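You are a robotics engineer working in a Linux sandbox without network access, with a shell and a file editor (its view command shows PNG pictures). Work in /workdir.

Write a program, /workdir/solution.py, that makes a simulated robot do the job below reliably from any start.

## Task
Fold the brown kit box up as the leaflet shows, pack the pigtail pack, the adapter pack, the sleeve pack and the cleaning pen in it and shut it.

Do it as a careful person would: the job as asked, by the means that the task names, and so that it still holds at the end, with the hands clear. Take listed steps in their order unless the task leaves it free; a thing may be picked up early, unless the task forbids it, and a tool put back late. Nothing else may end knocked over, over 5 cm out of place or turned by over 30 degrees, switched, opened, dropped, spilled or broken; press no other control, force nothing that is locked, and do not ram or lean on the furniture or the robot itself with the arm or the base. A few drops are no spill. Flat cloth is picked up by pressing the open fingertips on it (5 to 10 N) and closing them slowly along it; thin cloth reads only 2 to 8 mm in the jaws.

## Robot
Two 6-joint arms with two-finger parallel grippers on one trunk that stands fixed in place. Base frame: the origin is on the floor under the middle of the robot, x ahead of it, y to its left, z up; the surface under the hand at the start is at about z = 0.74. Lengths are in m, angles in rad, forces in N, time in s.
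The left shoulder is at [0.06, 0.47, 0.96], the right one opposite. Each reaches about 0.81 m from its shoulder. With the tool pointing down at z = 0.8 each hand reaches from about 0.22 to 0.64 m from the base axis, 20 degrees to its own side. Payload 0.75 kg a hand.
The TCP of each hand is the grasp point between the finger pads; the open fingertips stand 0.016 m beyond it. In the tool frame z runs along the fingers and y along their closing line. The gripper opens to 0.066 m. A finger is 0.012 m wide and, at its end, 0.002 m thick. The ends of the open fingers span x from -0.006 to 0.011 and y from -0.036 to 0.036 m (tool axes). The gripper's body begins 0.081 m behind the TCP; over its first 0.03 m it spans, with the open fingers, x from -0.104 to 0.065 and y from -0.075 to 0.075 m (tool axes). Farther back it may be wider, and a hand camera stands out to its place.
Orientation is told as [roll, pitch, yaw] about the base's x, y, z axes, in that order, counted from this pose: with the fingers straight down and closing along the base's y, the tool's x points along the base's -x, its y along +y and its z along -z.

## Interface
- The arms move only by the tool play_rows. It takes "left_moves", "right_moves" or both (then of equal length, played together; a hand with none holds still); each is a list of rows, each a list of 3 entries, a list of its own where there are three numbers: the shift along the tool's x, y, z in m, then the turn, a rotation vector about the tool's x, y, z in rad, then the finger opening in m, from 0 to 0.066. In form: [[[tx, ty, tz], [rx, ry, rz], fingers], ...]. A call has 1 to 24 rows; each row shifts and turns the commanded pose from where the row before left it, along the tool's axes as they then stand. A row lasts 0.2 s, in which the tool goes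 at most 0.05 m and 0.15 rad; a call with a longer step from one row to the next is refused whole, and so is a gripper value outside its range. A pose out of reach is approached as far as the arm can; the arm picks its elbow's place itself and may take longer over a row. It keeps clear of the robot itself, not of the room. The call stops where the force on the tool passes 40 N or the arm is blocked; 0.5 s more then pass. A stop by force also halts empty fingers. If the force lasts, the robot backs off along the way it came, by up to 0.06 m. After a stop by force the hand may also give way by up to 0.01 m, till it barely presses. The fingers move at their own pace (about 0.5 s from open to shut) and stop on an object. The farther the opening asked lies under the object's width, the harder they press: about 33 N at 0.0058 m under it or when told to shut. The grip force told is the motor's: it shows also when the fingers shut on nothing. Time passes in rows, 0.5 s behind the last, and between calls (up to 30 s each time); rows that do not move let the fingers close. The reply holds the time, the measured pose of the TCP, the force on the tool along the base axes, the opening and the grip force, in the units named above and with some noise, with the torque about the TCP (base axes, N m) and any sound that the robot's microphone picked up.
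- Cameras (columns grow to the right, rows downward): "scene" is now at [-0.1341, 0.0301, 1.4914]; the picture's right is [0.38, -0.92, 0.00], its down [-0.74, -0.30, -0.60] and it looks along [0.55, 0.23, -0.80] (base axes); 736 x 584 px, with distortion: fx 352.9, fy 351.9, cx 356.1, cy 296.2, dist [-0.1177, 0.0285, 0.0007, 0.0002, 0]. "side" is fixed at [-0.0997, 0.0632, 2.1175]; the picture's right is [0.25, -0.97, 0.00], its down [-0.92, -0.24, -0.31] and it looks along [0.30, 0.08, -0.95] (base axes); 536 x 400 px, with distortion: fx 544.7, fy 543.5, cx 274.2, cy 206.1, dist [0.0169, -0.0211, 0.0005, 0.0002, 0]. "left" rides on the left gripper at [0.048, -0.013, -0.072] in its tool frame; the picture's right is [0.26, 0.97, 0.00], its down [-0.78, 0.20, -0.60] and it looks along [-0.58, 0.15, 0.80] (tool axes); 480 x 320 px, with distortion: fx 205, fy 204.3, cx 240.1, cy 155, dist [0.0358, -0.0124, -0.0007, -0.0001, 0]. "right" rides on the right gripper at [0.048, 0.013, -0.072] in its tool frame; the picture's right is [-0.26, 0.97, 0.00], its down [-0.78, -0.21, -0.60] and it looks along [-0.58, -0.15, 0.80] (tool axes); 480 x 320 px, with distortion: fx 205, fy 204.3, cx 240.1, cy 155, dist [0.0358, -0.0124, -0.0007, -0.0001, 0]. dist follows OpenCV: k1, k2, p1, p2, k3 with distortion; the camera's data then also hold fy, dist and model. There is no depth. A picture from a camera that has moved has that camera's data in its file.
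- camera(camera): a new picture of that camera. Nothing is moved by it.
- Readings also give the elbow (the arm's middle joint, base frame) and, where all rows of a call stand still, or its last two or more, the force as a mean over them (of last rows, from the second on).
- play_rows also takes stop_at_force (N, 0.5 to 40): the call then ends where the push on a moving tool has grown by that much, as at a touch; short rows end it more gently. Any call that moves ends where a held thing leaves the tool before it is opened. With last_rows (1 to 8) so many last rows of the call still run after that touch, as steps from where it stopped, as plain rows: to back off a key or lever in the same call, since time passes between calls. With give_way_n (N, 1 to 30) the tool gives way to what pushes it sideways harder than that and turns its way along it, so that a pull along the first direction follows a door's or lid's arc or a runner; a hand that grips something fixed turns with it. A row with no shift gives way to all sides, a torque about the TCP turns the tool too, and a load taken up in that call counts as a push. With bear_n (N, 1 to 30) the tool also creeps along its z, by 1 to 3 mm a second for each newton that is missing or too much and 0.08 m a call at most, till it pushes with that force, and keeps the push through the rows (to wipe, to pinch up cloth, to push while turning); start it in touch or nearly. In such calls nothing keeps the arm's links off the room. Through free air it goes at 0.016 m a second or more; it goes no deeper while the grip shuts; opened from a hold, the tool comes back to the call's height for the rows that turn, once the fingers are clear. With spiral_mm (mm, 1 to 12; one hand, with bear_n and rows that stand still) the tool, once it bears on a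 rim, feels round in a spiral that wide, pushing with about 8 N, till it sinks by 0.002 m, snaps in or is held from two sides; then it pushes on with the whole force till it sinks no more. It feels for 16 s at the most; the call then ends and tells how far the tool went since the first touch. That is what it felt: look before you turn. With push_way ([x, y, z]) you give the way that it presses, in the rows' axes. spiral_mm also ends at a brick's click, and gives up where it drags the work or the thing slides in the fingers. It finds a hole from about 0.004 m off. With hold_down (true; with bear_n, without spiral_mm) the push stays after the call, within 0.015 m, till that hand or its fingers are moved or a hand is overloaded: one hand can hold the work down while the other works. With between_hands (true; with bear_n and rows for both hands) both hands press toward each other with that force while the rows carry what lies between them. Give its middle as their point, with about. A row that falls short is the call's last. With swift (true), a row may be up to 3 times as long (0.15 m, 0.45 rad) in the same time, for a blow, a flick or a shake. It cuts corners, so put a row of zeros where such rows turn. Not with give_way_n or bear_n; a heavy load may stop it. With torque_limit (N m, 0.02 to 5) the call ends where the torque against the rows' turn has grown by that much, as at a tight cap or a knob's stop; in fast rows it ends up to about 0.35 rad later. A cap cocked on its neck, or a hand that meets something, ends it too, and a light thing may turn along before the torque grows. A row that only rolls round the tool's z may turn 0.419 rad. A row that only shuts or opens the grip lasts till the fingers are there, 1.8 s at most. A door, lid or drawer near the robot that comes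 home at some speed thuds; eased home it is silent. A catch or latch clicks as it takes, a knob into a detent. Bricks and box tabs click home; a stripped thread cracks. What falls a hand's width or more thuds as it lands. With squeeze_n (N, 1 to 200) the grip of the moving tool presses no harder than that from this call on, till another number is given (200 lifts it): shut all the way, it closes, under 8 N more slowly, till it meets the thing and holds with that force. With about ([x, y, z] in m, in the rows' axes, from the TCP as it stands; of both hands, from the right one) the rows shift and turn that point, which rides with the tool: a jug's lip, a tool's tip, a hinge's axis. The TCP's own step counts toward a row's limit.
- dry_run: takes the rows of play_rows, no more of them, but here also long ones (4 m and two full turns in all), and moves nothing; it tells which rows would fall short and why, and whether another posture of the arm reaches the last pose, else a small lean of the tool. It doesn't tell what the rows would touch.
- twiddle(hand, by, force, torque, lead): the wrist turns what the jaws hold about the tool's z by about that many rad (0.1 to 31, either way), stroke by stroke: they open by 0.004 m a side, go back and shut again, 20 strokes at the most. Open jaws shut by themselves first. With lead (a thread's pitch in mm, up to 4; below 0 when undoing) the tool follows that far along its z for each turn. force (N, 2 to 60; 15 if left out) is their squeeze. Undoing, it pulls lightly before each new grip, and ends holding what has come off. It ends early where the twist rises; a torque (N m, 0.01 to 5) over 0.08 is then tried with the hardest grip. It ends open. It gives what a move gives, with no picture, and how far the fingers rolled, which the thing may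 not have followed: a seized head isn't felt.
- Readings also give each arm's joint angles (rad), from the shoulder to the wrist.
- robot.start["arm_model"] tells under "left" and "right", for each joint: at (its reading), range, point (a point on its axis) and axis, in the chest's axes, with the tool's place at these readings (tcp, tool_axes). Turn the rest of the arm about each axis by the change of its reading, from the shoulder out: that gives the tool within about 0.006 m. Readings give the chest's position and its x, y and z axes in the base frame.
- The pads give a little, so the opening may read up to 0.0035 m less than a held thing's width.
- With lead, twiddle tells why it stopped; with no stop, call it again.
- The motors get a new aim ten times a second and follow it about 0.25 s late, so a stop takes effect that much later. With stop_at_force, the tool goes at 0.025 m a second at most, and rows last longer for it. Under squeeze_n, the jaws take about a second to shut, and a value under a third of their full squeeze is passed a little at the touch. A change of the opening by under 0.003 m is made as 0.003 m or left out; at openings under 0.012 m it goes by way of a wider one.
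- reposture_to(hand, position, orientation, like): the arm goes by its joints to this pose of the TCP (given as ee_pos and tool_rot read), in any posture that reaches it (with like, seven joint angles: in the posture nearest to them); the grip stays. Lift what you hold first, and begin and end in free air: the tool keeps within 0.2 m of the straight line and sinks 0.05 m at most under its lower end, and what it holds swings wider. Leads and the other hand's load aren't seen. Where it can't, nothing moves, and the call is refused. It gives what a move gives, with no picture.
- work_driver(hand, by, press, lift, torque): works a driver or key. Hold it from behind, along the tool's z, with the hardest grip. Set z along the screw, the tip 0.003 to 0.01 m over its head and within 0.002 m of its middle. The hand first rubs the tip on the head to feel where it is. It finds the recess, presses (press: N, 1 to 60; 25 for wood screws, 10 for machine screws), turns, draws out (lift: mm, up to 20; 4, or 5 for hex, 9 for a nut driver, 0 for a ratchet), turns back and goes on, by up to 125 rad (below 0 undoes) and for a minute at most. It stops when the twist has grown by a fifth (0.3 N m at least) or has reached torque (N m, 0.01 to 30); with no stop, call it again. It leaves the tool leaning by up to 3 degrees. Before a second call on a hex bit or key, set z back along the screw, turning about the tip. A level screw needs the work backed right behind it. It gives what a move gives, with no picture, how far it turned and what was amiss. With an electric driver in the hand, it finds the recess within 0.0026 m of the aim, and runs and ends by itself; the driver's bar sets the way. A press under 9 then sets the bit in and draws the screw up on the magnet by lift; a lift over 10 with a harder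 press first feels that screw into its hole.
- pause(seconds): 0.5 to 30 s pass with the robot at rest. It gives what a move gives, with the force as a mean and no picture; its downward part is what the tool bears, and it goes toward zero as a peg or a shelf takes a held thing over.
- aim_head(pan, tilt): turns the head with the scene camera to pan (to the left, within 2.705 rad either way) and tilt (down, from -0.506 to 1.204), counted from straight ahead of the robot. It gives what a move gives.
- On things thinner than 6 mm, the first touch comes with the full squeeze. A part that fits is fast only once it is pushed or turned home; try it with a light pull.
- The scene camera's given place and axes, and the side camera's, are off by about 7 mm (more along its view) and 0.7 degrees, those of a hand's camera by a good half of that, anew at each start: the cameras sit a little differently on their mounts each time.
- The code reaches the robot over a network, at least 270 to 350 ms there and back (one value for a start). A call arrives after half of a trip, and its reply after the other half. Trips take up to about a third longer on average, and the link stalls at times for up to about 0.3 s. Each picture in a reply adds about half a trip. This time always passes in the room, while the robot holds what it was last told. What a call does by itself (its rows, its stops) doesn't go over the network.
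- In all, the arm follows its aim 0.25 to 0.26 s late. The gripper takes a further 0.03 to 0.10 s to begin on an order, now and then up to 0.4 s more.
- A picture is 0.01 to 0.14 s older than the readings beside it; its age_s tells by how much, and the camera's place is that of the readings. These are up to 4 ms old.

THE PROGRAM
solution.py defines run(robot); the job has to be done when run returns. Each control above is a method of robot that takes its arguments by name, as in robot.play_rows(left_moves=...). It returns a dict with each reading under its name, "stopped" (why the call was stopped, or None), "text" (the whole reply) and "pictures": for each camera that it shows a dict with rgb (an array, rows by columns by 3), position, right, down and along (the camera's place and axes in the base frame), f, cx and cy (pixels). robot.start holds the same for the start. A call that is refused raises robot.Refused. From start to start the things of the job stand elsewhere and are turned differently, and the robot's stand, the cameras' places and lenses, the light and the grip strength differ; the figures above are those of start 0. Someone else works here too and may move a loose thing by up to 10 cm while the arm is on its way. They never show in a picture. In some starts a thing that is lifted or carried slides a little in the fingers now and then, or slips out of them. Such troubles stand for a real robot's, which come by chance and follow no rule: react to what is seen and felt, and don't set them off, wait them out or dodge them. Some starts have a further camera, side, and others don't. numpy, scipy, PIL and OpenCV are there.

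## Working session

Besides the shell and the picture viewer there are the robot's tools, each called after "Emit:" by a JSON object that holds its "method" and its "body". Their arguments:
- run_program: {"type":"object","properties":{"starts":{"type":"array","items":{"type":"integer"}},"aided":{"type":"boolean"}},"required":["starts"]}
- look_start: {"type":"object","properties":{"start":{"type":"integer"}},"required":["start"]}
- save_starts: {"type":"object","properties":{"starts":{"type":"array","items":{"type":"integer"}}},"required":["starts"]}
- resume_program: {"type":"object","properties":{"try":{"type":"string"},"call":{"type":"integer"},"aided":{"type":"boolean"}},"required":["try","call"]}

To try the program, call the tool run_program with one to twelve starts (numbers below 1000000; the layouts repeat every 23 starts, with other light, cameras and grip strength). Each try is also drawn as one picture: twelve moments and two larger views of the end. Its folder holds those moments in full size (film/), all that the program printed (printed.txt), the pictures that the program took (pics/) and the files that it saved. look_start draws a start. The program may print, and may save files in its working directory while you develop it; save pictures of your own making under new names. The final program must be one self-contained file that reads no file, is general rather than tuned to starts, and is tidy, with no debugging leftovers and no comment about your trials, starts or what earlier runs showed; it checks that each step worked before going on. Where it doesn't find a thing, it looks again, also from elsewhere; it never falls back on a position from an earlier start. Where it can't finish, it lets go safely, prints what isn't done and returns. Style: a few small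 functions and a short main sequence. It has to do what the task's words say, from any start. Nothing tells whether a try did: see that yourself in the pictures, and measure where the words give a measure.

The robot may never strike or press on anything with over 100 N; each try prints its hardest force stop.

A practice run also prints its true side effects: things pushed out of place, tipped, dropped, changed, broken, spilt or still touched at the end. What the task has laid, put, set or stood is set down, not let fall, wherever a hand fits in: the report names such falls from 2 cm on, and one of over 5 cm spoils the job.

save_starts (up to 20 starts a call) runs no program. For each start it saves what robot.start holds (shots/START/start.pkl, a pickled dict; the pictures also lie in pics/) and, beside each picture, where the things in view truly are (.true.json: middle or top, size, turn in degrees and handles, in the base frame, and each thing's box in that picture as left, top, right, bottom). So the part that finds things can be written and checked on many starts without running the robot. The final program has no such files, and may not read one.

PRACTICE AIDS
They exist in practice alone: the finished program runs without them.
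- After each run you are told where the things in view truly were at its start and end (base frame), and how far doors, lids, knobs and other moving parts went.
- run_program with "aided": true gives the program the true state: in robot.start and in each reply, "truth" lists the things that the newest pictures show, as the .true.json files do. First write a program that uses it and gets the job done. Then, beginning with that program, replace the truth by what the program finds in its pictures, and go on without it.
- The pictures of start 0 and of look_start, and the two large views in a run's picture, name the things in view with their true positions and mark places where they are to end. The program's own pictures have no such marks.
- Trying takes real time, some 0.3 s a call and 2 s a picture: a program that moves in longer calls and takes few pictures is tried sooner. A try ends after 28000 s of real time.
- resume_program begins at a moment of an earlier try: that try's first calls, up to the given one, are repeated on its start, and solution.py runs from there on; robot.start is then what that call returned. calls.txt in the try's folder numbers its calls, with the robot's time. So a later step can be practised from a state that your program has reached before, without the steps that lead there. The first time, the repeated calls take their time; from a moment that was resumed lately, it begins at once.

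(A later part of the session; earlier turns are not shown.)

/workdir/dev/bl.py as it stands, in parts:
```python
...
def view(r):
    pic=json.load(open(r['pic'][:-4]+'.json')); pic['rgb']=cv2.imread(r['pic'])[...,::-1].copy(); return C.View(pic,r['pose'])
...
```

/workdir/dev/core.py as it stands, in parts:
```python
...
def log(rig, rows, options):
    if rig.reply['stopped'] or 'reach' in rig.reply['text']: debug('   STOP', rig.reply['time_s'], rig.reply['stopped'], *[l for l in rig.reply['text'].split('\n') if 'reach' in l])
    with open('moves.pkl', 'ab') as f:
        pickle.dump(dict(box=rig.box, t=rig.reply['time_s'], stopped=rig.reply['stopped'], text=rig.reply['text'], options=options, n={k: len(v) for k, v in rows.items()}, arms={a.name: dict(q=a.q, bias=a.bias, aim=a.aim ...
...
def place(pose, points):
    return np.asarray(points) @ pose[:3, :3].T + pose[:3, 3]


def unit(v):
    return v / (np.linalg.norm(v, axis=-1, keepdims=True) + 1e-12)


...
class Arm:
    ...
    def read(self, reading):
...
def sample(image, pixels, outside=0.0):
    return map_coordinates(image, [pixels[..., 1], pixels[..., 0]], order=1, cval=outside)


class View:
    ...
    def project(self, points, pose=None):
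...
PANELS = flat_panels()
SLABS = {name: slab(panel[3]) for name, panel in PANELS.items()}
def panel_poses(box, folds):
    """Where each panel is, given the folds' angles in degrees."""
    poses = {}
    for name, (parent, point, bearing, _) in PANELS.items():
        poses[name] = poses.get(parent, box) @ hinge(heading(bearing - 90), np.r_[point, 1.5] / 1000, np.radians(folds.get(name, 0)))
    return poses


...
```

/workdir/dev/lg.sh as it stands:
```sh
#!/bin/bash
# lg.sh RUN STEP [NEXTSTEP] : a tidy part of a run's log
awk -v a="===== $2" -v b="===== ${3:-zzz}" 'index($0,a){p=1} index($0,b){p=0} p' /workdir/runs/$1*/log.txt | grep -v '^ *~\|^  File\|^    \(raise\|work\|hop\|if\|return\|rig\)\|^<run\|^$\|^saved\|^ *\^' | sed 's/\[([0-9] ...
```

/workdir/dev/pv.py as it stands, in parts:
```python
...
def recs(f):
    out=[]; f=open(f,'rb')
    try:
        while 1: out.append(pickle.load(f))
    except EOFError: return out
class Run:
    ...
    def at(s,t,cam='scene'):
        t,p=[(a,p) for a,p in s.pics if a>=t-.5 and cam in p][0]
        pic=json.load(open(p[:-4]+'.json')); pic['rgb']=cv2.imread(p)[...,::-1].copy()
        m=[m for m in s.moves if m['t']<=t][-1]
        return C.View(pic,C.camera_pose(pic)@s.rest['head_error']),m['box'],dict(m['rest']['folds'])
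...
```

```bash
cd /workdir; cp -r src old/src_126; W=120 dev/lg.sh 126_start257 place | cut -c1-130 | head -150
```

```text
===== place
station 0.345 0.195 [0.285 0.115] 30.0 0.022
station 0.345 0.195 [ 0.355 -0.015] 10.0 -0.055
located [0.271 0.101] 32.9 {}  
   pressed right 16 10.0 [ 0.  -0.4 20.8]
station 0.345 0.195 [0.285 0.115] 30.0 0.022
station 0.345 0.195 [0.265 0.185] 33.0 0.021
   lag right [-1. -1. -1.] [0.265 0.185] 33.0
located [0.257 0.171] 38.1 {}  
located [0.257 0.171] 38.1 {}  
   pressed right 16 10.0 [-0.2 -1.  20.3]
station 0.345 0.195 [0.285 0.115] 30.0 0.022
located [0.258 0.171] 38.0 {}  
   pressed left 14 6.0 [ 0.   0.4 18.7]
   lag right [-1.  0. -0.] [0.285 0.115] 30.0
   lag left [-2.  3.  1.] [0.285 0.115] 30.0
located [0.286 0.119] 31.1 {}  
   pressed right 16 10.0 [ 0.1 -1.4 20.2]
station 0.345 0.195 [0.285 0.115] 30.0 0.022
station 0.345 0.195 [0.28  0.125] 31.0 0.024
   lag right [ 0. -2. -2.] [0.28  0.125] 31.0
located [0.278 0.126] 31.3 {}  
   pressed right 16 10.0 [ 1.8 -0.3 20.9]
station 0.345 0.195 [0.285 0.115] 30.0 0.022
station 0.345 0.195 [0.28  0.125] 31.0 0.024
===== far_side
station 0.345 0.195 [0.285 0.115] 30.0 0.022
station 0.345 0.195 [ 0.355 -0.015] 10.0 -0.055
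station 0.345 0.195 [0.285 0.115] 30.0 0.022
located [0.278 0.126] 31.3 {}  
   pressed right 20 12.0 [ 2.3  3.4 22.8]
station 0.345 0.195 [0.285 0.115] 30.0 0.022
station 0.345 0.195 [0.28  0.125] 31.0 0.024
located [0.281 0.127] 31.6 {}  
 393 seated gf 7.7 shift -1.5  [52  1  1] [-7  1  6] F [16 -1  1] w59.2 
 396 lifted gf 0.0  [ 9 -4 36] [-47  -1  41] F [ 3 -8 -5] w56.1 
located [0.284 0.125] 33.4 {}  
   pressed right 20 12.0 [ 2.6  3.4 24.3]
station 0.345 0.195 [0.265 0.185] 33.0 0.02
   lag right [-0. -2.  0.] [0.265 0.185] 33.0
located [0.263 0.182] 37.4 {}  
   pressed right 20 12.0 [ 8.3 13.7 21.2]
station 0.345 0.195 [0.31  0.135] 37.0 0.021
   lag right [-2.  1. -0.] [0.31  0.135] 37.0
located [0.312 0.13 ] 37.9 {}  
   pressed right 20 12.0 [-3.6 -2.7 24.2]
station 0.345 0.195 [0.3   0.145] 38.0 0.018
   lag right [ 2. -1.  3.] [0.3   0.145] 38.0
located [0.301 0.146] 38.0 {}  
   pressed right 20 12.0 [ 5.9  7.6 22.7]
station 0.345 0.195 [0.3   0.145] 38.0 0.018
located [0.303 0.148] 37.8 {}  
 472 seated gf 7.6 shift -4.7  [49  1  1] [-10   2   6] F [16 -1  3] w59.2 
 474 lifted gf 3.8  [31  2 36] [-27   3  41] F [ 9 -5 -3] w57.5 
 477 set  [62 -1 12] [ 6  0 17] F [-1 -1  4] w55.8 
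located [0.301 0.146] 38.3 {}  
 484 upright gf 1.9  [-14   1  39] [-70   1  46] F [ 5 -3 -2] w56.8 
 486 folded gf 0.6  [-29   1  30] [-84   1  37] F [4 3 9] w56.4 
 494 far side  [ 76 184 319] [128 205 319] F [ 1 -5  2] w55.8 
===== near_side
station 0.399 0.195 [0.384 0.035] 30.0 -0.004
station 0.399 0.195 [0.389 0.035] 30.0 0.009
located [0.302 0.146] 38.3 {}  
   pressed left 20 12.0 [ 0.9 -1.7 18.6]
station 0.399 0.195 [0.389 0.035] 30.0 0.009
located [0.302 0.146] 38.3 {}  
   pressed right 16 10.0 [-5.5 -4.3 21.8]
   lag left [-1.  2. -0.] [0.389 0.035] 30.0
   lag right [ 0.  0. -0.] [0.389 0.035] 30.0
located [0.39  0.038] 33.7 {}  
   pressed left 20 12.0 [-1.5  1.6 28.4]
station 0.399 0.195 [0.389 0.035] 30.0 0.009
station 0.399 0.195 [0.374 0.065] 34.0 0.013
   lag left [-3.  1. -2.] [0.374 0.065] 34.0
located [0.378 0.065] 34.0 {}  
   pressed left 20 10.9 [-0.2 -5.4 23.6]
station 0.399 0.195 [0.389 0.035] 30.0 0.009
located [0.377 0.066] 34.0 {}  
   pressed right 16 10.0 [ 0.  -0.7 20.4]
   lag left [-0.  1. -0.] [0.389 0.035] 30.0
   lag right [ 1. -0.  0.] [0.389 0.035] 30.0
located [0.392 0.036] 30.5 {}  
   pressed left 20 12.0 [-0.2 -5.  22.9]
station 0.399 0.195 [0.389 0.035] 30.0 0.009
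station 0.399 0.195 [0.379 0.045] 31.0 0.008
   lag left [-2.  2. -2.] [0.379 0.045] 31.0
located [0.381 0.048] 31.0 {}  
   pressed left 20 11.6 [-1.5 -0.4 28.4]
station 0.399 0.195 [0.379 0.045] 31.0 0.008
located [0.379 0.047] 30.9 {}  
   STOP 625.5 stopped in row 12 (left hand): the force on the tool passed its limit at 40 N
 630 seated gf 10.2 shift -3.2  [51  1 -2] [-10   0   4] F [13 -2  0] w60.5 
 633 lifted gf 6.6  [38  1 33] [-21   0  38] F [15  4  2] w58.8 
 636 set  [63  0 12] [ 7  0 17] F [-2 -2  3] w56.1 
located [0.381 0.052] 32.4 {}  
 643 upright gf 2.2  [-14   1  38] [-71   1  45] F [15  5  1] w57.1 
 645 folded gf 3.2  [-28   1  28] [-85   1  35] F [16  7  6] w57.5 
 652 near side  [-326 -309  319] [-324 -253  320] F [5 1 2] w56.4 
===== fold_ears
station 0.36 0.195 [0.325 0.095] 32.0 0.012
station 0.36 0.195 [0.335 0.075] 30.0 0.011
located [0.379 0.05 ] 32.6 {}  
   pressed right 16 9.4 [-0.2 -2.3 21.8]
station 0.36 0.195 [0.335 0.075] 30.0 0.011
station 0.36 0.195 [0.325 0.095] 33.0 0.012
   lag right [ 2. -1.  1.] [0.325 0.095] 33.0
located [0.334 0.091] 31.0 {}  
   pressed right 16 10.0 [-0.2 -1.  21.8]
station 0.36 0.195 [0.335 0.075] 30.0 0.011
located [0.334 0.091] 31.0 {}  
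   pressed left 14 9.0 [ 0.3 -4.6  9.9]
   lag right [1. 0. 1.] [0.335 0.075] 30.0
   lag left [-2.  2. -1.] [0.335 0.075] 30.0
located [0.337 0.076] 29.7 {}  
   pressed right 16 10.0 [ 1.9 -0.4 23.2]
station 0.36 0.195 [0.335 0.075] 30.0 0.011
station 0.36 0.195 [0.335 0.075] 30.0 0.01
located [0.337 0.077] 29.7 {}  
 729 ear  [-110  -67   34] [-65 -74  34] F [ -1 -15  -3] w45.9 
station 0.36 0.195 [0.295 0.105] 30.0 0.048
station 0.36 0.195 [0.285 0.115] 30.0 0.063
located [0.336 0.077] 29.7 {}  
   pressed right 16 10.0 [ 1.4 -1.1 22.6]
station 0.36 0.195 [0.285 0.115] 30.0 0.063
station 0.36 0.195 [0.295 0.105] 30.0 0.048
   lag right [ 1. -1.  0.] [0.295 0.105] 30.0
located [0.32 0.1 ] 28.7 {}  
located [0.321 0.099] 28.8 {}  
   pressed right 16 10.0 [-1.9 -0.9 20.8]
station 0.36 0.195 [0.285 0.115] 30.0 0.063
located [0.321 0.099] 28.7 {}  
   pressed left 14 9.0 [ 1.4 -4.  10.6]
   lag right [ 2. -2. -0.] [0.285 0.115] 30.0
   lag left [-2.  0.  1.] [0.285 0.115] 30.0
located [0.308 0.111] 29.2 {}  
located [0.309 0.111] 29.3 {}  
   pressed right 16 10.0 [ 1.   0.1 20.9]
station 0.36 0.195 [0.285 0.115] 30.0 0.063
located [0.309 0.111] 29.3 {}  
   pressed left 14 9.0 [ 0.8 -5.5 10.7]
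   lag right [ 2. -2.  0.] [0.285 0.115] 30.0
   lag left [-3. -1.  1.] [0.285 0.115] 30.0
located [0.308 0.115] 29.8 {}  
located [0.309 0.114] 29.8 {}  
   pressed right 16 10.0 [-2.8 -2.8 21.1]
station 0.36 0.195 [0.285 0.115] 30.0 0.063
located [0.309 0.114] 29.8 {}  
   pressed left 14 9.0 [ 1.1 -5.4  9.7]
   lag right [ 1. -3. -0.] [0.285 0.115] 30.0
   lag left [-2. -1.  2.] [0.285 0.115] 30.0
```

View /workdir/runs/126_start257/film.png

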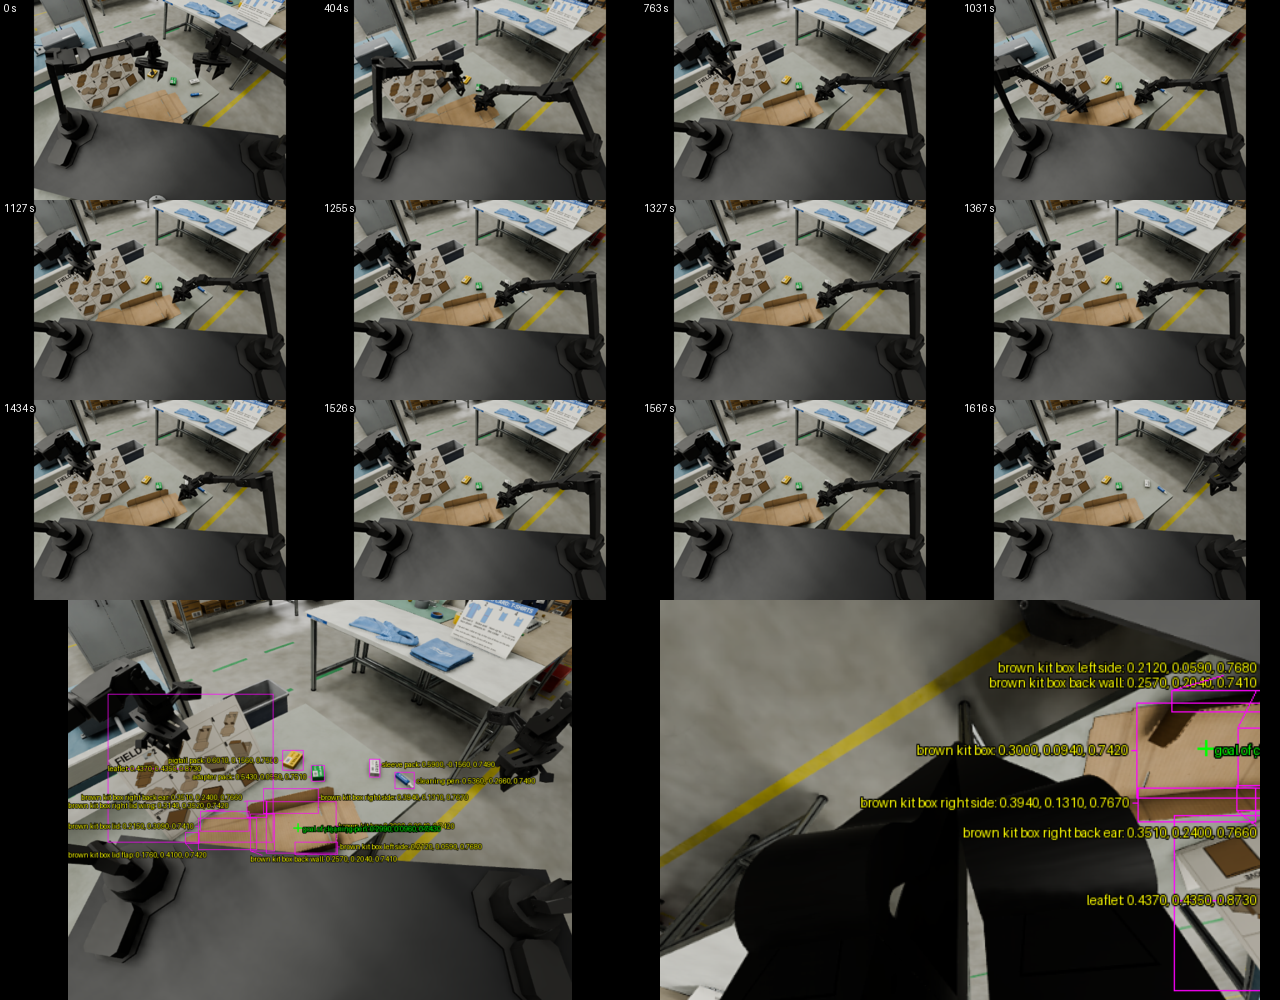

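```bash
cd /workdir; W=120 dev/lg.sh 126_start280 place | grep -v "^station\|pressed\|lag" | cut -c1-110 | awk 'NR<400' | grep -v "^located" | head -70; grep -n "leaflet" runs/126_start280/log.txt | head
```

```text
===== place
===== far_side
 336 seated gf 7.5 shift -1.6  [52  0  0] [-8  1  5] F [17 -5  1] w59.8 
 339 lifted gf 0.0  [ 6 -6 34] [-51  -2  40] F [ 2 -8 -4] w56.5 
 367 seated gf 7.0 shift -7.2  [46  2  0] [-13   3   5] F [16 -4  2] w59.4 
 370 lifted gf 2.8  [27  3 34] [-30   3  39] F [ 9 -4 -4] w57.6 
 372 set  [64 -1 13] [ 8 -1 17] F [-1 -1  2] w56.5 
 380 upright gf 2.8  [-11   2  39] [-67   2  47] F [ 6 -6 -2] w57.2 
 382 folded gf 1.4  [-27   3  30] [-83   2  37] F [ 4 -1  6] w56.9 
 390 far side  [ 82 219 322] [132 244 321] F [ 1 -5  2] w56.5 
===== near_side
 486 seated gf 12.4 shift 0.0  [55  3 -2] [-6  2  4] F [15 -1  3] w61.6 
 489 lifted gf 7.7  [44  4 31] [-16   3  36] F [18  7  3] w59.8 
 491 set  [63  5 12] [ 7  4 17] F [0 0 2] w56.5 
 499 upright gf 2.0  [-17   3  39] [-73   3  47] F [12  5  1] w56.9 
 500 folded gf 3.6  [-30   3  29] [-87   3  37] F [17  7  8] w57.2 
 507 near side  [-317 -324  321] [-315 -268  321] F [ 4 -1  2] w56.2 
===== fold_ears
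 568 ear  [-112  -65   34] [-67 -72  34] F [ -1 -14  -4] w46.1 
FAILED fold the ears in the box could not be slid 
 778 ear  [-110  -67   36] [-64 -74  36] F [ -2 -13  -3] w46.4 
 936 ear  [ 65 -76  35] [111 -69  35] F [  4 -13  -2] w46.1 
1002 ear  [-97  56  27] [-83  56  27] F [0 9 2] w13.3 
1138 ear  [97 52 29] [84 52 29] F [-3  7  1] w13.3 
1157 ears  [ 43 255 320] [ 82 285 319] F [ 2 -3  1] w49.7 
   ear near front ear 0.25
FAILED fold the ears in an ear is not folded in 
1215 ear  [-112  -68   35] [-66 -76  35] F [ -1 -12  -4] w46.1 
1320 ear  [ 64 -76  38] [109 -70  37] F [  5 -15  -4] w46.1 
1386 ear  [-98  55  27] [-85  54  27] F [-1 11  2] w13.0 
1484 ear  [98 54 27] [85 54 28] F [-3  8  2] w13.0 
1503 ears  [ 25 295 320] [ 61 330 319] F [ 3 -2  1] w50.0 
   ear near front ear 0.34
FAILED fold the ears in an ear is not folded in 
1621 ear  [-114  -67   34] [-68 -75  33] F [ -1 -16  -2] w46.4 
1748 ear  [ 61 -75  35] [107 -69  34] F [  4 -14  -3] w46.1 
1829 ear  [-99  54  27] [-87  54  26] F [-1 10  2] w11.2 
1909 ear  [99 55 28] [87 55 28] F [-4 10  4] w11.2 
1928 ears  [ 23 297 319] [ 58 332 318] F [ 2 -2  1] w49.7 
   ear near front ear 0.22
FAILED fold the ears in an ear is not folded in 
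4:leaflet [0.373 0.346 0.945] 11.0
12:leaflet [0.373 0.353 0.99 ] 11.0
```

```bash
cd /workdir; cat src/50_survey.py; cat dev/fake.py; cat src/30_view.py | sed -n 1,53p
```

```text
# ---------------------------------------------------------------- survey

def parked(arm):
    side = 1 if arm.name == "left" else -1
    return frame(tool(-30 * side), (0.26, 0.36 * side, 1.08))


def park(rig):
    for arm in rig.arms:
        arm.grip = OPEN
    rig.move({arm: [parked(arm)] for arm in rig.arms})


def survey_poses(arm, box):
    """Tool poses from which a hand sees much of the blank."""
    x = np.clip(box[0, 3], 0.33, 0.38)
    if arm.name == "left":
        y = np.clip(box[1, 3], 0.1, 0.22)
        spots = [(-0.06, 0.1, 0.93, 0, 10, 180), (-0.07, -0.04, 0.87, 0, 0, 0), (0, 0.04, 0.85, -80, 0, 0),
                 (0.01, -0.02, 0.85, -100, 15, 180), (0, -0.03, 0.88, 20, 25, -90), (0.02, -0.06, 0.86, 75, 20, -60)]
    else:
        y = np.clip(box[1, 3], 0.0, 0.14)
        spots = [(-0.06, -0.12, 0.93, 20, 10, 120), (-0.07, -0.09, 0.87, 0, 15, 70), (0, -0.2, 0.86, 80, 5, 90),
                 (0, -0.14, 0.83, 100, 25, 70), (0.01, -0.1, 0.87, 40, 25, 110), (0.01, -0.08, 0.86, -60, 30, 65)]
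    return [frame(tool(*spot[3:]), (x + spot[0], y + spot[1], spot[2])) for spot in spots]


def find_blank(rig):
    """Look for the blank, the leaflet and the table's edges, if need be with the head turned elsewhere."""
    for pan, tilt in ((0.1, 0.95), (0.35, 0.85), (-0.15, 1.05)):
        rig.note(rig.robot.aim_head(pan=pan, tilt=tilt))
        with suppress(Failed):
            locate(rig, turns=range(-70, 71, 2))
            view = rig.look()
            rig.leaflet = find_leaflet(view)
            rig.edges = find_edges(rig, view)
            return view
    raise Failed("the blank or the leaflet was not found")


def survey(rig):
    """Find the blank and calibrate both arms on it; it has to lie still meanwhile."""
    park(rig)
    for _ in range(3):
        head, views = find_blank(rig), []
        for arm in rig.arms:
            for pose in survey_poses(arm, rig.box):
                rig.go(arm, pose, wait=1)
                views.append(rig.look(arm))
                arm.learn()
            rig.go(arm, frame(tool(), parked(arm)[:3, 3] * (1, 0.7, 0.95)), parked(arm))
        keep("survey", (head, views, rig.box, rig.arms))
        if locate(rig) < 0.003 and calibrate(rig, head, views):
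            return find_blank(rig)
    raise Failed("the arms could not be calibrated")
#!/usr/bin/env python3
"""fake.py layouts...: plan the whole job without a robot; tells the closest approach to joint limits, the other hand, the platform and the leaflet"""
import sys,os,json,time,numpy as np
sys.path.insert(0,'/workdir/dev'); import u
os.makedirs('/tmp/fake',exist_ok=True); os.chdir('/tmp/fake')
G={'__name__':'s'}; exec(compile(open('/workdir/solution.py').read(),'solution.py','exec'),G)
V='-v' in sys.argv; rows=[0]; seen={}
def balls(arm,q,g):
    pose,axes,pts=arm.chain(q+arm.offset); h=g*500; s=1 if arm.name=='right' else -1
    B=[(0,k*(h+y),z,r) for k in(-1,1) for y,z,r in((2,14,3),(6,-2,7),(10,-18,11),(15,-36,16),(18,-58,20))]
    B+=[(x,y,-97,17) for y in(-60,-30,0,30,60) for x in(-12,12)]+[(-83,y,z,20) for y in(-5,5) for z in(-98,-108)]+[(-50,0,-110,15),(53,13*s,-78,14),(35,13*s,-95,10)]+[(0,0,z,34) for z in(-130,-165,-200)]
    B=np.array(B)/1000; P=G['place'](pose,B[:,:3]); w=G['place'](pose,(0,0,-.2))
    F=np.array([w+(pts[2]-w)*t for t in np.linspace(0,1,8)])
    return np.vstack([P,F]),np.r_[B[:,3],[.035]*8]
def where():
    f=sys._getframe(2); o=[]
    while f.f_code.co_name not in('run','<module>'): o.append(f.f_code.co_name+(':%d'%f.f_lineno if V else '')); f=f.f_back
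    return '<'.join(n for n in o if n.split(':')[0] not in('go','work'))
def move(self,paths,step=0.035,wait=0,**o):
    plans={a:a.plan(m,step) for a,m in paths.items()}; n=max(map(len,plans.values())); worst=gap=plat=leaf=sing=9
    for k in range(n):
        for arm,plan in plans.items():
            arm.sq=o.get("squeeze_n",getattr(arm,"sq",200)); q,p,g=plan[min(k,len(plan)-1)]
            arm.row(q,p,g); c=arm.solve(arm.command,q)
            worst=min(worst,-1 if c is None else (np.ptp(arm.limits,axis=1)/2-np.abs(c-arm.limits.mean(1))).min())
            sing=min(sing,9 if c is None else abs(c[4]))
            arm.q=arm.aim; arm.grip_force=5; arm.width=.056 if arm.grip==0 and getattr(arm,"sq",200)<10 else arm.grip
        if k%2 and k<n-1: continue
        (A,ra),(B,rb)=S=[balls(a,a.aim,a.width) for a in self.arms]
        gap=min(gap,(np.linalg.norm(A[:,None]-B,axis=2)-ra[:,None]-rb).min())
        for P,r in S:
            plat=min(plat,(np.hypot(np.maximum(P[:,0]-.16,0),np.maximum(P[:,2]-.83,0))-r).min())
            if self.leaflet is not None: leaf=min(leaf,(np.maximum(G['off_leaflet'](self,P)*.866,P[:,2]-1.0)-r).min())
    for tag,v,lim in(('LIMIT',worst,.005),('GAP',gap,float(os.environ.get('GAP',.008))),('PLATFORM',plat,.003),('LEAFLET',leaf,.003),('WRIST',sing,.3)):
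        if v<lim: k=(tag,'+'.join(a.name[0] for a in plans),where()); seen[k]=min(seen.get(k,9),round(v,3))
    rows[0]+=n+wait+4; self.reply=dict(stopped=None,time_s=0,text=''); self.heard='click'
    return True
G['Rig'].move=move; G['Arm'].grip_force=5
for n in ('save_rig','snap','things','check'): G[n]=lambda *a,**k:None
G['locate']=lambda rig,*g,**k:(g and rig.folds.update(g[-1] if 'wall top' in g[0] else g[0])) or 0
G['holds']=G['require']=G['ear_shows']=lambda *a:True
G['Rig'].look=lambda *a:None
G['debug']=lambda *a:print(*a) if a[0] in('FAILED',) or V or a[0]=='station' and a[-1]<.004 else None
lay=json.load(open('/workdir/dev/lay.json')); leaf=json.load(open('/workdir/dev/leaf.json'))
G['sight_items']=lambda rig,names,arm=None:{n:(1,p.copy()) for n,p in world.items() if n not in rig.packed}
carry,press=G['carry'],G['press']
def carry2(rig,name,targets):
    way=G['plan_carry'](rig,name,targets); ok=carry(rig,name,targets); p=way[3]@np.linalg.inv(way[2]); world[name]=np.r_[p[:2,3],G['yaw_of'](p)]; told.append(name[:3]+way[0].name[0].upper()); return ok
G['carry']=carry2
draw=G['draw_nearer']
def draw2(rig,name):
    G['snap']=lambda rig,tag,arm,*a:tag=='drawn' and world[name].__setitem__(slice(0,2),G['place'](arm.goal,(0,0,.017))[:2]); draw(rig,name); G['snap']=lambda *a:None; told.append('draw-'+name[:3])
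G['draw_nearer']=draw2
for s in [a for a in sys.argv[1:] if a.isdigit()]:
    class Robot:
        start=u.start(int(s)); Refused=KeyError
        def __getattr__(s,n): return lambda **k:{}
    rig=G['Rig'](Robot()); L=lay[s]; b=L['brown kit box']; rig.box=G['on_table'](b[0],b[1],np.radians(b[2])); rig.leaflet=G['on_table'](*leaf[s]); rig.edges=np.array(json.load(open('/workdir/dev/edge.json'))[s])
    world={n:np.array([p[0],p[1],np.radians(p[2])]) for n,p in L.items() if 'box' not in n}; rows[0]=0; seen={}; told=[]; t=time.time()
    G['park'](rig); seen={}
    try:
        for name,step in list(G['STEPS'].items())[1:]: step(rig)
    except G['Failed'] as e: print('FAILED',name,e)
    print('layout',s,'about %d s'%(rows[0]*.2),*told,'(%.0f s)'%(time.time()-t))
    for k,v in seen.items(): print('   ',v,*k)


# ---------------------------------------------------------------- pictures

def camera_pose(picture):
    axes = np.transpose([picture["right"], picture["down"], picture["along"]])
    return frame(turn(turn_of(axes)), picture["position"])


def sample(image, pixels, outside=0.0):
    return map_coordinates(image, [pixels[..., 1], pixels[..., 0]], order=1, cval=outside)


class View:
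    """A picture, its camera's pose, how brown each pixel is and where the black robot hides the view."""

    def __init__(self, picture, pose, arm=None):
        self.rgb, self.pose, self.arm = picture["rgb"], pose, arm
        self.q = arm.q if arm else None
        self.focus = np.array([picture["f"], picture["fy"]])
        self.centre = np.array([picture["cx"], picture["cy"]])
        self.dist = np.array(picture["dist"], float)
        self.colour = cv2.GaussianBlur(self.rgb.astype(np.float32), (0, 0), 0.7)
        red, _, blue = self.colour.transpose(2, 0, 1)
        self.brown = (red - blue) / (red + blue + 12)
        self.red = np.ascontiguousarray(red)
        light = self.colour.max(2)
        dark = ((light < np.where(self.near_platform(), 0.72, 0.4) * np.percentile(light, 85)) & (self.brown < 0.2) | (light < 22)).astype(np.uint8)
        dark = cv2.morphologyEx(dark, cv2.MORPH_OPEN, np.ones((5, 5), np.uint8))
        self.hidden = cv2.dilate(dark, np.ones((5, 5), np.uint8)).astype(np.float32)

    def near_platform(self):
        """The pixels of a head picture in which the robot's grey platform may hide the table."""
        rows, columns = np.indices(self.brown.shape)
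        edge = self.project(np.array([(0.25, y, TABLE) for y in np.linspace(0.8, -0.7, 30)]))
        return self.arm is None and rows > np.interp(columns, *edge.T)

    def project(self, points, pose=None):
        pose = self.pose if pose is None else pose
        local = (points - pose[:3, 3]) @ pose[:3, :3]
        flat = local[..., :2] / np.maximum(local[..., 2:], 1e-3)
        r2 = np.minimum((flat ** 2).sum(-1, keepdims=True), 3)
        tangential = 2 * flat * (flat @ self.dist[[3, 2]])[..., None] + r2 * self.dist[[3, 2]]
        return (flat * (1 + self.dist[0] * r2 + self.dist[1] * r2 ** 2) + tangential) * self.focus + self.centre


def peak(response, offsets, least):
    """For each row of responses: whether it has a clear peak, and at which offset."""
    k = np.clip(response.argmax(1), 1, len(offsets) - 2)
    before, top, after = (response[np.arange(len(k)), k + i] for i in (-1, 0, 1))
    finer = np.clip((before - after) / np.minimum(2 * (before - 2 * top + after), -1e-6), -1, 1)
    clear = (top > least) & (np.minimum(before, after) > 0) & (top >= np.maximum(before, after))
    return clear, offsets[k] + finer * (offsets[1] - offsets[0])
```

```bash
cd /workdir; cat dev/at.py; cd dev; python3 at.py 126_start280 3 1157:s 1503:s 1928:s; grep -h "   ear " ../runs/12[3-6]_start*/log.txt | awk '{k=$2" "$3; v[k]=v[k]" "$5} END{for(k in v) print k, v[k]}'
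```

```text
"""at.py RUN ncols time:cam ... : saved pictures by time; scene pictures are cropped about the box"""
from pv import *
from u import grid
ims=[]; runs={}
run=sys.argv[1]
for a in sys.argv[3:]:
    if ':' not in a: run=a; continue
    r=runs.setdefault(run,None) or Run(run); runs[run]=r
    t,cam=a.split(':'); cam=dict(s='scene',l='left',r='right',w='scene')[cam]
    v,b,f=r.at(float(t),cam); im=v.rgb[...,::-1].copy()
    if a[-1]=='s':
        c=v.project(C.place(b,(0,-.05,.04))); h=int(.21*v.focus[0]); x,y=np.maximum(c.astype(int)-(h,h*2//3),0)
        im=cv2.resize(im[y:y+h*4//3,x:x+2*h],(480,320),interpolation=cv2.INTER_CUBIC)
    im=np.clip(255*(im/255)**.7,0,255).astype(np.uint8); cv2.putText(im,a,(4,14),0,.5,(0,255,255)); ims.append(im)
cv2.imwrite('a.png',grid(ims,int(sys.argv[2])))
far front  0.51 0.61 0.56 0.61 0.69 0.63 0.58 0.76 0.75 0.64 0.69 0.63 0.53 0.53 0.51 0.65 0.75 0.84 1.01 0.67 0.58
far back  1.19 1.63 1.55 1.06 1.32 1.55 1.02 1.26 1.64 1.41 1.02 1.34 1.29 1.7 1.38 1.45 1.37 1.36 1.44 1.29 1.44
near front  1.1 1.2 1.2 1.24 1.18 1.2 1.09 1.07 1.28 1.16 1.04 1.05 1.0 1.1 1.18 1.48 1.22 1.27 1.34 1.09 1.05 0.25 0.34 0.22
near back  0.92 1.33 1.01 0.85 1.03 1.13 0.89 0.85 1.09 1.07 0.87 0.97 1.11 1.19 1.08 1.17 1.08 1.1 1.03 0.97 1.07
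```

View /workdir/dev/a.png

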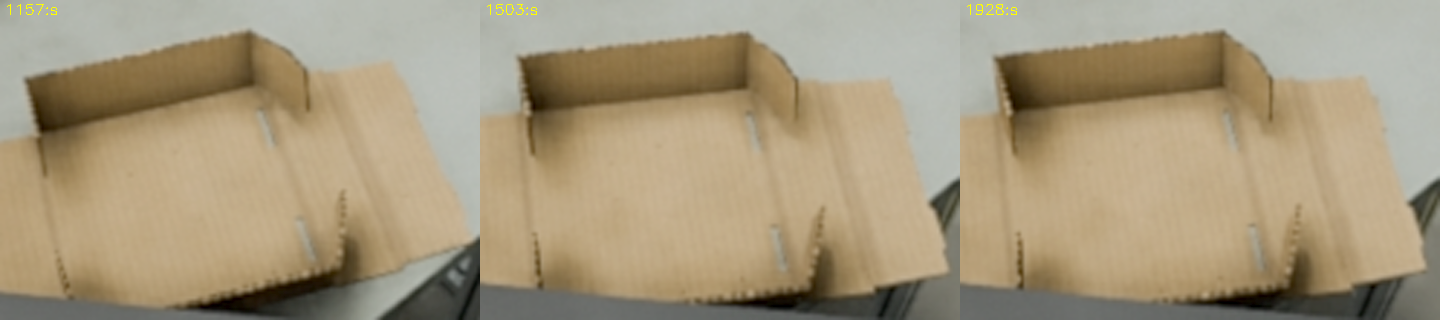

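```bash
cd /workdir; sed -n 20,40p dev/pv.py; grep -n -A3 " ears " runs/126_start280/log.txt | cut -c1-140; cd dev; cat > t36.py <<'E'
from pv import *
r=Run('126_start280'); L=[l for l in recs(r.d+'/looks.pkl') if l['t'] and abs(l['t']-1157)<3]
print([(l['t'],l['box'][:2,3].round(3),l['folds']) for l in L][-1])
v,b,f=r.at(1157,'scene'); b,f=L[-1]['box'],L[-1]['folds']
im=cv2.resize(v.rgb[...,::-1],None,fx=5,fy=5,interpolation=cv2.INTER_CUBIC)
for n,p in C.panel_poses(b,f).items():
    cv2.polylines(im,[((v.project(C.place(p,C.SLABS[n][0][:len(C.PANELS[n][3])]))+.5)*5).astype(np.int32)],True,(255,0,0))
c=(v.project(b[:3,3])*5).astype(int); cv2.imwrite('a.png',im[c[1]-300:c[1]+200,c[0]-450:c[0]+550])
E
python3 t36.py
```

```text
        t,p=[(a,p) for a,p in s.pics if a>=t-.5 and cam in p][0]
        pic=json.load(open(p[:-4]+'.json')); pic['rgb']=cv2.imread(p)[...,::-1].copy()
        m=[m for m in s.moves if m['t']<=t][-1]
        return C.View(pic,C.camera_pose(pic)@s.rest['head_error']),m['box'],dict(m['rest']['folds'])
def overlay(view,box,folds,k=3):
    im=cv2.resize(view.rgb[...,::-1],None,fx=k,fy=k,interpolation=cv2.INTER_CUBIC); P=C.panel_poses(box,folds); al=[]
    for n,(c,_) in C.SLABS.items():
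        p=(view.project(C.place(P[n],c[:len(c)//2]))+.5)*k; al.append(p); cv2.polylines(im,[p.astype(np.int32)],True,(255,255,0),1,cv2.LINE_AA)
    for n,m in C.match_outline(view,box,folds,2).items():
        for r in m: cv2.circle(im,tuple(((r[3:5]+.5)*k).astype(int)),2,(0,0,255),-1)
    al=np.vstack(al); x0,y0=np.maximum(al.min(0).astype(int)-50,0); x1,y1=al.max(0).astype(int)+50
    return im[y0:y1,x0:x1]
258:FAILED fold the ears in the box could not be slid 
259-station 0.36 0.195 [0.335 0.075] 30.0 0.015
260-station 0.36 0.195 [0.335 0.075] 30.0 0.015
261-located [0.311 0.108] 30.0 {} [(189, 3863)] 
--
372:1157 ears  [ 43 255 320] [ 82 285 319] F [ 2 -3  1] w49.7 
373-located [0.301 0.083] 21.9 {} [(212, 3934)] 
374-   ear near front ear 0.25
375:FAILED fold the ears in an ear is not folded in 
376-station 0.36 0.195 [0.35  0.035] 22.0 -0.012
377-station 0.36 0.195 [0.335 0.075] 30.0 0.015
378-located [0.301 0.083] 22.0 {} [(204, 3933)] 
--
471:1503 ears  [ 25 295 320] [ 61 330 319] F [ 3 -2  1] w50.0 
472-located [0.298 0.044] 14.1 {} [(215, 4328)] 
473-   ear near front ear 0.34
474:FAILED fold the ears in an ear is not folded in 
475-station 0.36 0.195 [0.355 0.005] 14.0 -0.036
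476-station 0.36 0.195 [0.335 0.075] 30.0 0.015
477-located [0.298 0.044] 14.2 {} [(203, 4319)] 
--
584:1928 ears  [ 23 297 319] [ 58 332 318] F [ 2 -2  1] w49.7 
585-located [0.298 0.046] 14.6 {} [(216, 4307)] 
586-   ear near front ear 0.22
587:FAILED fold the ears in an ear is not folded in 
(1157.1, array([0.301, 0.083]), {'back wall': 0, 'lid': 0, 'far side': 73.52999999999999, 'near side': 73.52999999999999, 'near front ear': 63.269999999999996, 'far front ear': 63.269999999999996, 'near back ear': 90.63, 'far back ear': 90.63})
```

View /workdir/dev/a.png

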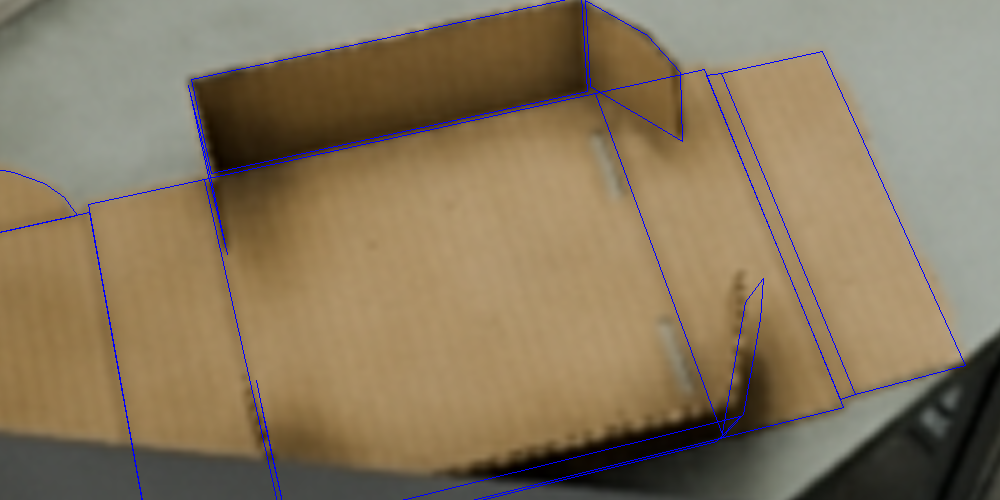

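```bash
cd /workdir/dev; cat > t37.py <<'E'
from pv import *
import re
def vals(view,box,folds,name):
    edge = np.array([(143, y, 1.5) for y in range(105, 128, 2)]) * (*np.sign(C.PANELS[name][1]), 1) / 1000
    light, out = np.log(view.colour.sum(2) + 30), []
    for angle in range(50, 106, 3):
        pixels = view.project(C.place(C.panel_poses(box, {**folds, name: angle})[name], edge))
        across = np.arange(-2, 2.1, 0.5)[:, None] * C.unit(pixels[-1] - pixels[0])[::-1] * (1, -1)
        p=np.ptp(C.sample(light, pixels[:, None] + across), axis=1); out.append((np.median(p),p.mean()))
    return np.max(out,0)
T={};F={}
for d in sorted(glob.glob('/workdir/runs/12[136]_start*')):
    txt=open(d+'/log.txt').read(); r=Run(d.split('/')[-1]); L=recs(d+'/looks.pkl')
    for D,pat in((T,r'(?m)^ *(\d+) ears '),(F,r'(?m)^ *(\d+) near side ')):
        for t in re.findall(pat,txt):
            t=float(t); l=[l for l in L if l['t'] and l['t']>=t-.6 and l['arm'] is None][:2]
            if len(l)<2: continue
            v=r.at(l[0]['t'],'scene')[0]
            for n in ('near front ear','far front ear','near back ear','far back ear'): D.setdefault(n,[]).append(vals(v,l[1]['box'],l[1]['folds'],n))
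for n in T: print(n,'true',np.sort(T[n],0)[:4].T.round(2).tolist(),'false',np.sort(F[n],0)[-5:].T.round(2).tolist(),np.median(F[n],0).round(2))
E
python3 t37.py
```

```text
near front ear true [[0.23999999463558197, 0.25, 0.3199999928474426, 0.949999988079071], [0.27000001072883606, 0.3400000035762787, 0.3700000047683716, 0.9399999976158142]] false [[0.5600000023841858, 0.5600000023841858, 0.5899999737739563, 0.6200000047683716, 0.6299999952316284], [0.6800000071525574, 0.6800000071525574, 0.6899999976158142, 0.699999988079071, 0.7699999809265137]] [0.41 0.54]
far front ear true [[0.4099999964237213, 0.4300000071525574, 0.4399999976158142, 0.47999998927116394], [0.4099999964237213, 0.4099999964237213, 0.41999998688697815, 0.47999998927116394]] false [[0.47999998927116394, 0.47999998927116394, 0.49000000953674316, 0.5299999713897705, 0.5400000214576721], [0.4099999964237213, 0.41999998688697815, 0.4300000071525574, 0.4399999976158142, 0.46000000834465027]] [0.27 0.3 ]
near back ear true [[0.1599999964237213, 0.49000000953674316, 0.5299999713897705, 0.7599999904632568], [0.17000000178813934, 0.4000000059604645, 0.4399999976158142, 0.7599999904632568]] false [[0.4699999988079071, 0.47999998927116394, 0.47999998927116394, 0.5099999904632568, 0.6800000071525574], [0.5699999928474426, 0.5799999833106995, 0.5899999737739563, 0.6100000143051147, 0.6100000143051147]] [0.35 0.47]
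far back ear true [[0.9300000071525574, 0.9900000095367432, 1.0399999618530273, 1.0700000524520874], [0.949999988079071, 1.0, 1.0299999713897705, 1.0800000429153442]] false [[0.5099999904632568, 0.5199999809265137, 0.5199999809265137, 0.5400000214576721, 0.949999988079071], [0.4399999976158142, 0.44999998807907104, 0.46000000834465027, 0.5299999713897705, 0.8700000047683716]] [0.32 0.31]
```

```bash
cd /workdir/dev; cat > t37.py <<'E'
from pv import *
import re
def vals(view,box,folds,name):
    sg=(*np.sign(C.PANELS[name][1]), 1)
    edge = np.array([(143, y, 1.5) for y in range(105, 128, 2)]) * sg / 1000
    light, out = np.log(view.colour.sum(2) + 30), []
    def con(angles):
        out=[]
        for angle in angles:
            pixels = view.project(C.place(C.panel_poses(box, {**folds, name: angle})[name], edge))
            across = np.arange(-2, 2.1, 0.5)[:, None] * C.unit(pixels[-1] - pixels[0])[::-1] * (1, -1)
            out.append(np.median(np.ptp(C.sample(light, pixels[:, None] + across), axis=1)))
        return max(out)
    face=np.array([(x,y,1.5) for x in range(105,136,5) for y in range(120,134,3)])*sg/1000
    px=view.project(C.place(C.panel_poses(box, {**folds, name: 0})[name], face))
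    fl=view.project(C.place(box,np.array([(x,y,3) for x in range(-30,31,10) for y in range(-40,41,10)])/1000))
    a,b=con(range(50,106,3)),con(range(-6,7,3))
    return a-b,np.median(C.sample(light,px))-np.median(C.sample(light,fl)),np.median(C.sample(view.brown,px))-np.median(C.sample(view.brown,fl)),np.median(C.sample(view.hidden,px,1))
T={};F={}
for d in sorted(glob.glob('/workdir/runs/12[136]_start*')):
    txt=open(d+'/log.txt').read(); r=Run(d.split('/')[-1]); L=recs(d+'/looks.pkl')
    for D,pat in((T,r'(?m)^ *(\d+) ears '),(F,r'(?m)^ *(\d+) near side ')):
        for t in re.findall(pat,txt):
            t=float(t); l=[l for l in L if l['t'] and l['t']>=t-.6 and l['arm'] is None][:2]
            if len(l)<2: continue
            v=r.at(l[0]['t'],'scene')[0]
            for n in ('near front ear','far front ear','near back ear','far back ear'): D.setdefault(n,[]).append(vals(v,l[1]['box'],l[1]['folds'],n))
np.set_printoptions(precision=2,suppress=True,linewidth=200)
for n in T:
    print(n)
    for k,m in enumerate(('a-b','light','brown','hid')): print('  ',m,'T',np.percentile(np.array(T[n])[:,k],[0,5,10,50,90,95,100]),'F',np.percentile(np.array(F[n])[:,k],[0,5,10,50,90,95,100]))
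E
python3 t37.py
```

```text
near front ear
   a-b T [0.02 0.2  0.66 0.88 1.03 1.07 1.15] F [-1.5  -1.06 -0.66 -0.4  -0.09 -0.06  0.27]
   light T [-0.69 -0.66 -0.64 -0.48 -0.35 -0.27 -0.18] F [-2.01 -1.98 -1.84 -1.03 -0.27 -0.21 -0.13]
   brown T [0.03 0.04 0.05 0.08 0.13 0.15 0.15] F [-0.24 -0.23 -0.21 -0.15 -0.09  0.12  0.21]
   hid T [0. 0. 0. 0. 0. 0. 1.] F [0. 0. 0. 1. 1. 1. 1.]
far front ear
   a-b T [0.33 0.38 0.41 0.61 0.74 0.79 0.88] F [-0.62 -0.55 -0.16  0.18  0.37  0.4   0.42]
   light T [-0.01  0.01  0.02  0.08  0.11  0.14  0.18] F [-1.06 -0.98 -0.92 -0.61 -0.18 -0.13 -0.11]
   brown T [-0.29 -0.23 -0.23 -0.2  -0.15 -0.15 -0.14] F [0.02 0.03 0.04 0.12 0.22 0.24 0.27]
   hid T [0. 0. 0. 0. 0. 0. 0.] F [0. 0. 0. 0. 0. 0. 0.]
near back ear
   a-b T [0.15 0.5  0.59 0.87 1.06 1.1  1.22] F [-1.43 -1.34 -0.31 -0.    0.22  0.3   0.55]
   light T [-0.59 -0.56 -0.26 -0.11 -0.03 -0.02  0.  ] F [-1.68 -1.   -0.77 -0.42 -0.1  -0.07 -0.06]
   brown T [-0.23 -0.22 -0.03 -0.01  0.02  0.03  0.03] F [-0.26 -0.24 -0.23 -0.18 -0.12  0.16  0.26]
   hid T [0. 0. 0. 0. 0. 1. 1.] F [0. 0. 0. 0. 1. 1. 1.]
far back ear
   a-b T [0.9  0.99 1.07 1.33 1.59 1.66 1.71] F [-0.44 -0.36 -0.13  0.18  0.36  0.39  0.85]
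   light T [-0.    0.01  0.02  0.07  0.16  0.18  0.2 ] F [-0.81 -0.8  -0.73 -0.28 -0.12 -0.1  -0.05]
   brown T [-0.28 -0.23 -0.23 -0.21 -0.15 -0.15 -0.14] F [-0.01  0.    0.    0.05  0.12  0.18  0.23]
   hid T [0. 0. 0. 0. 0. 0. 0.] F [0. 0. 0. 0. 0. 0. 0.]
```

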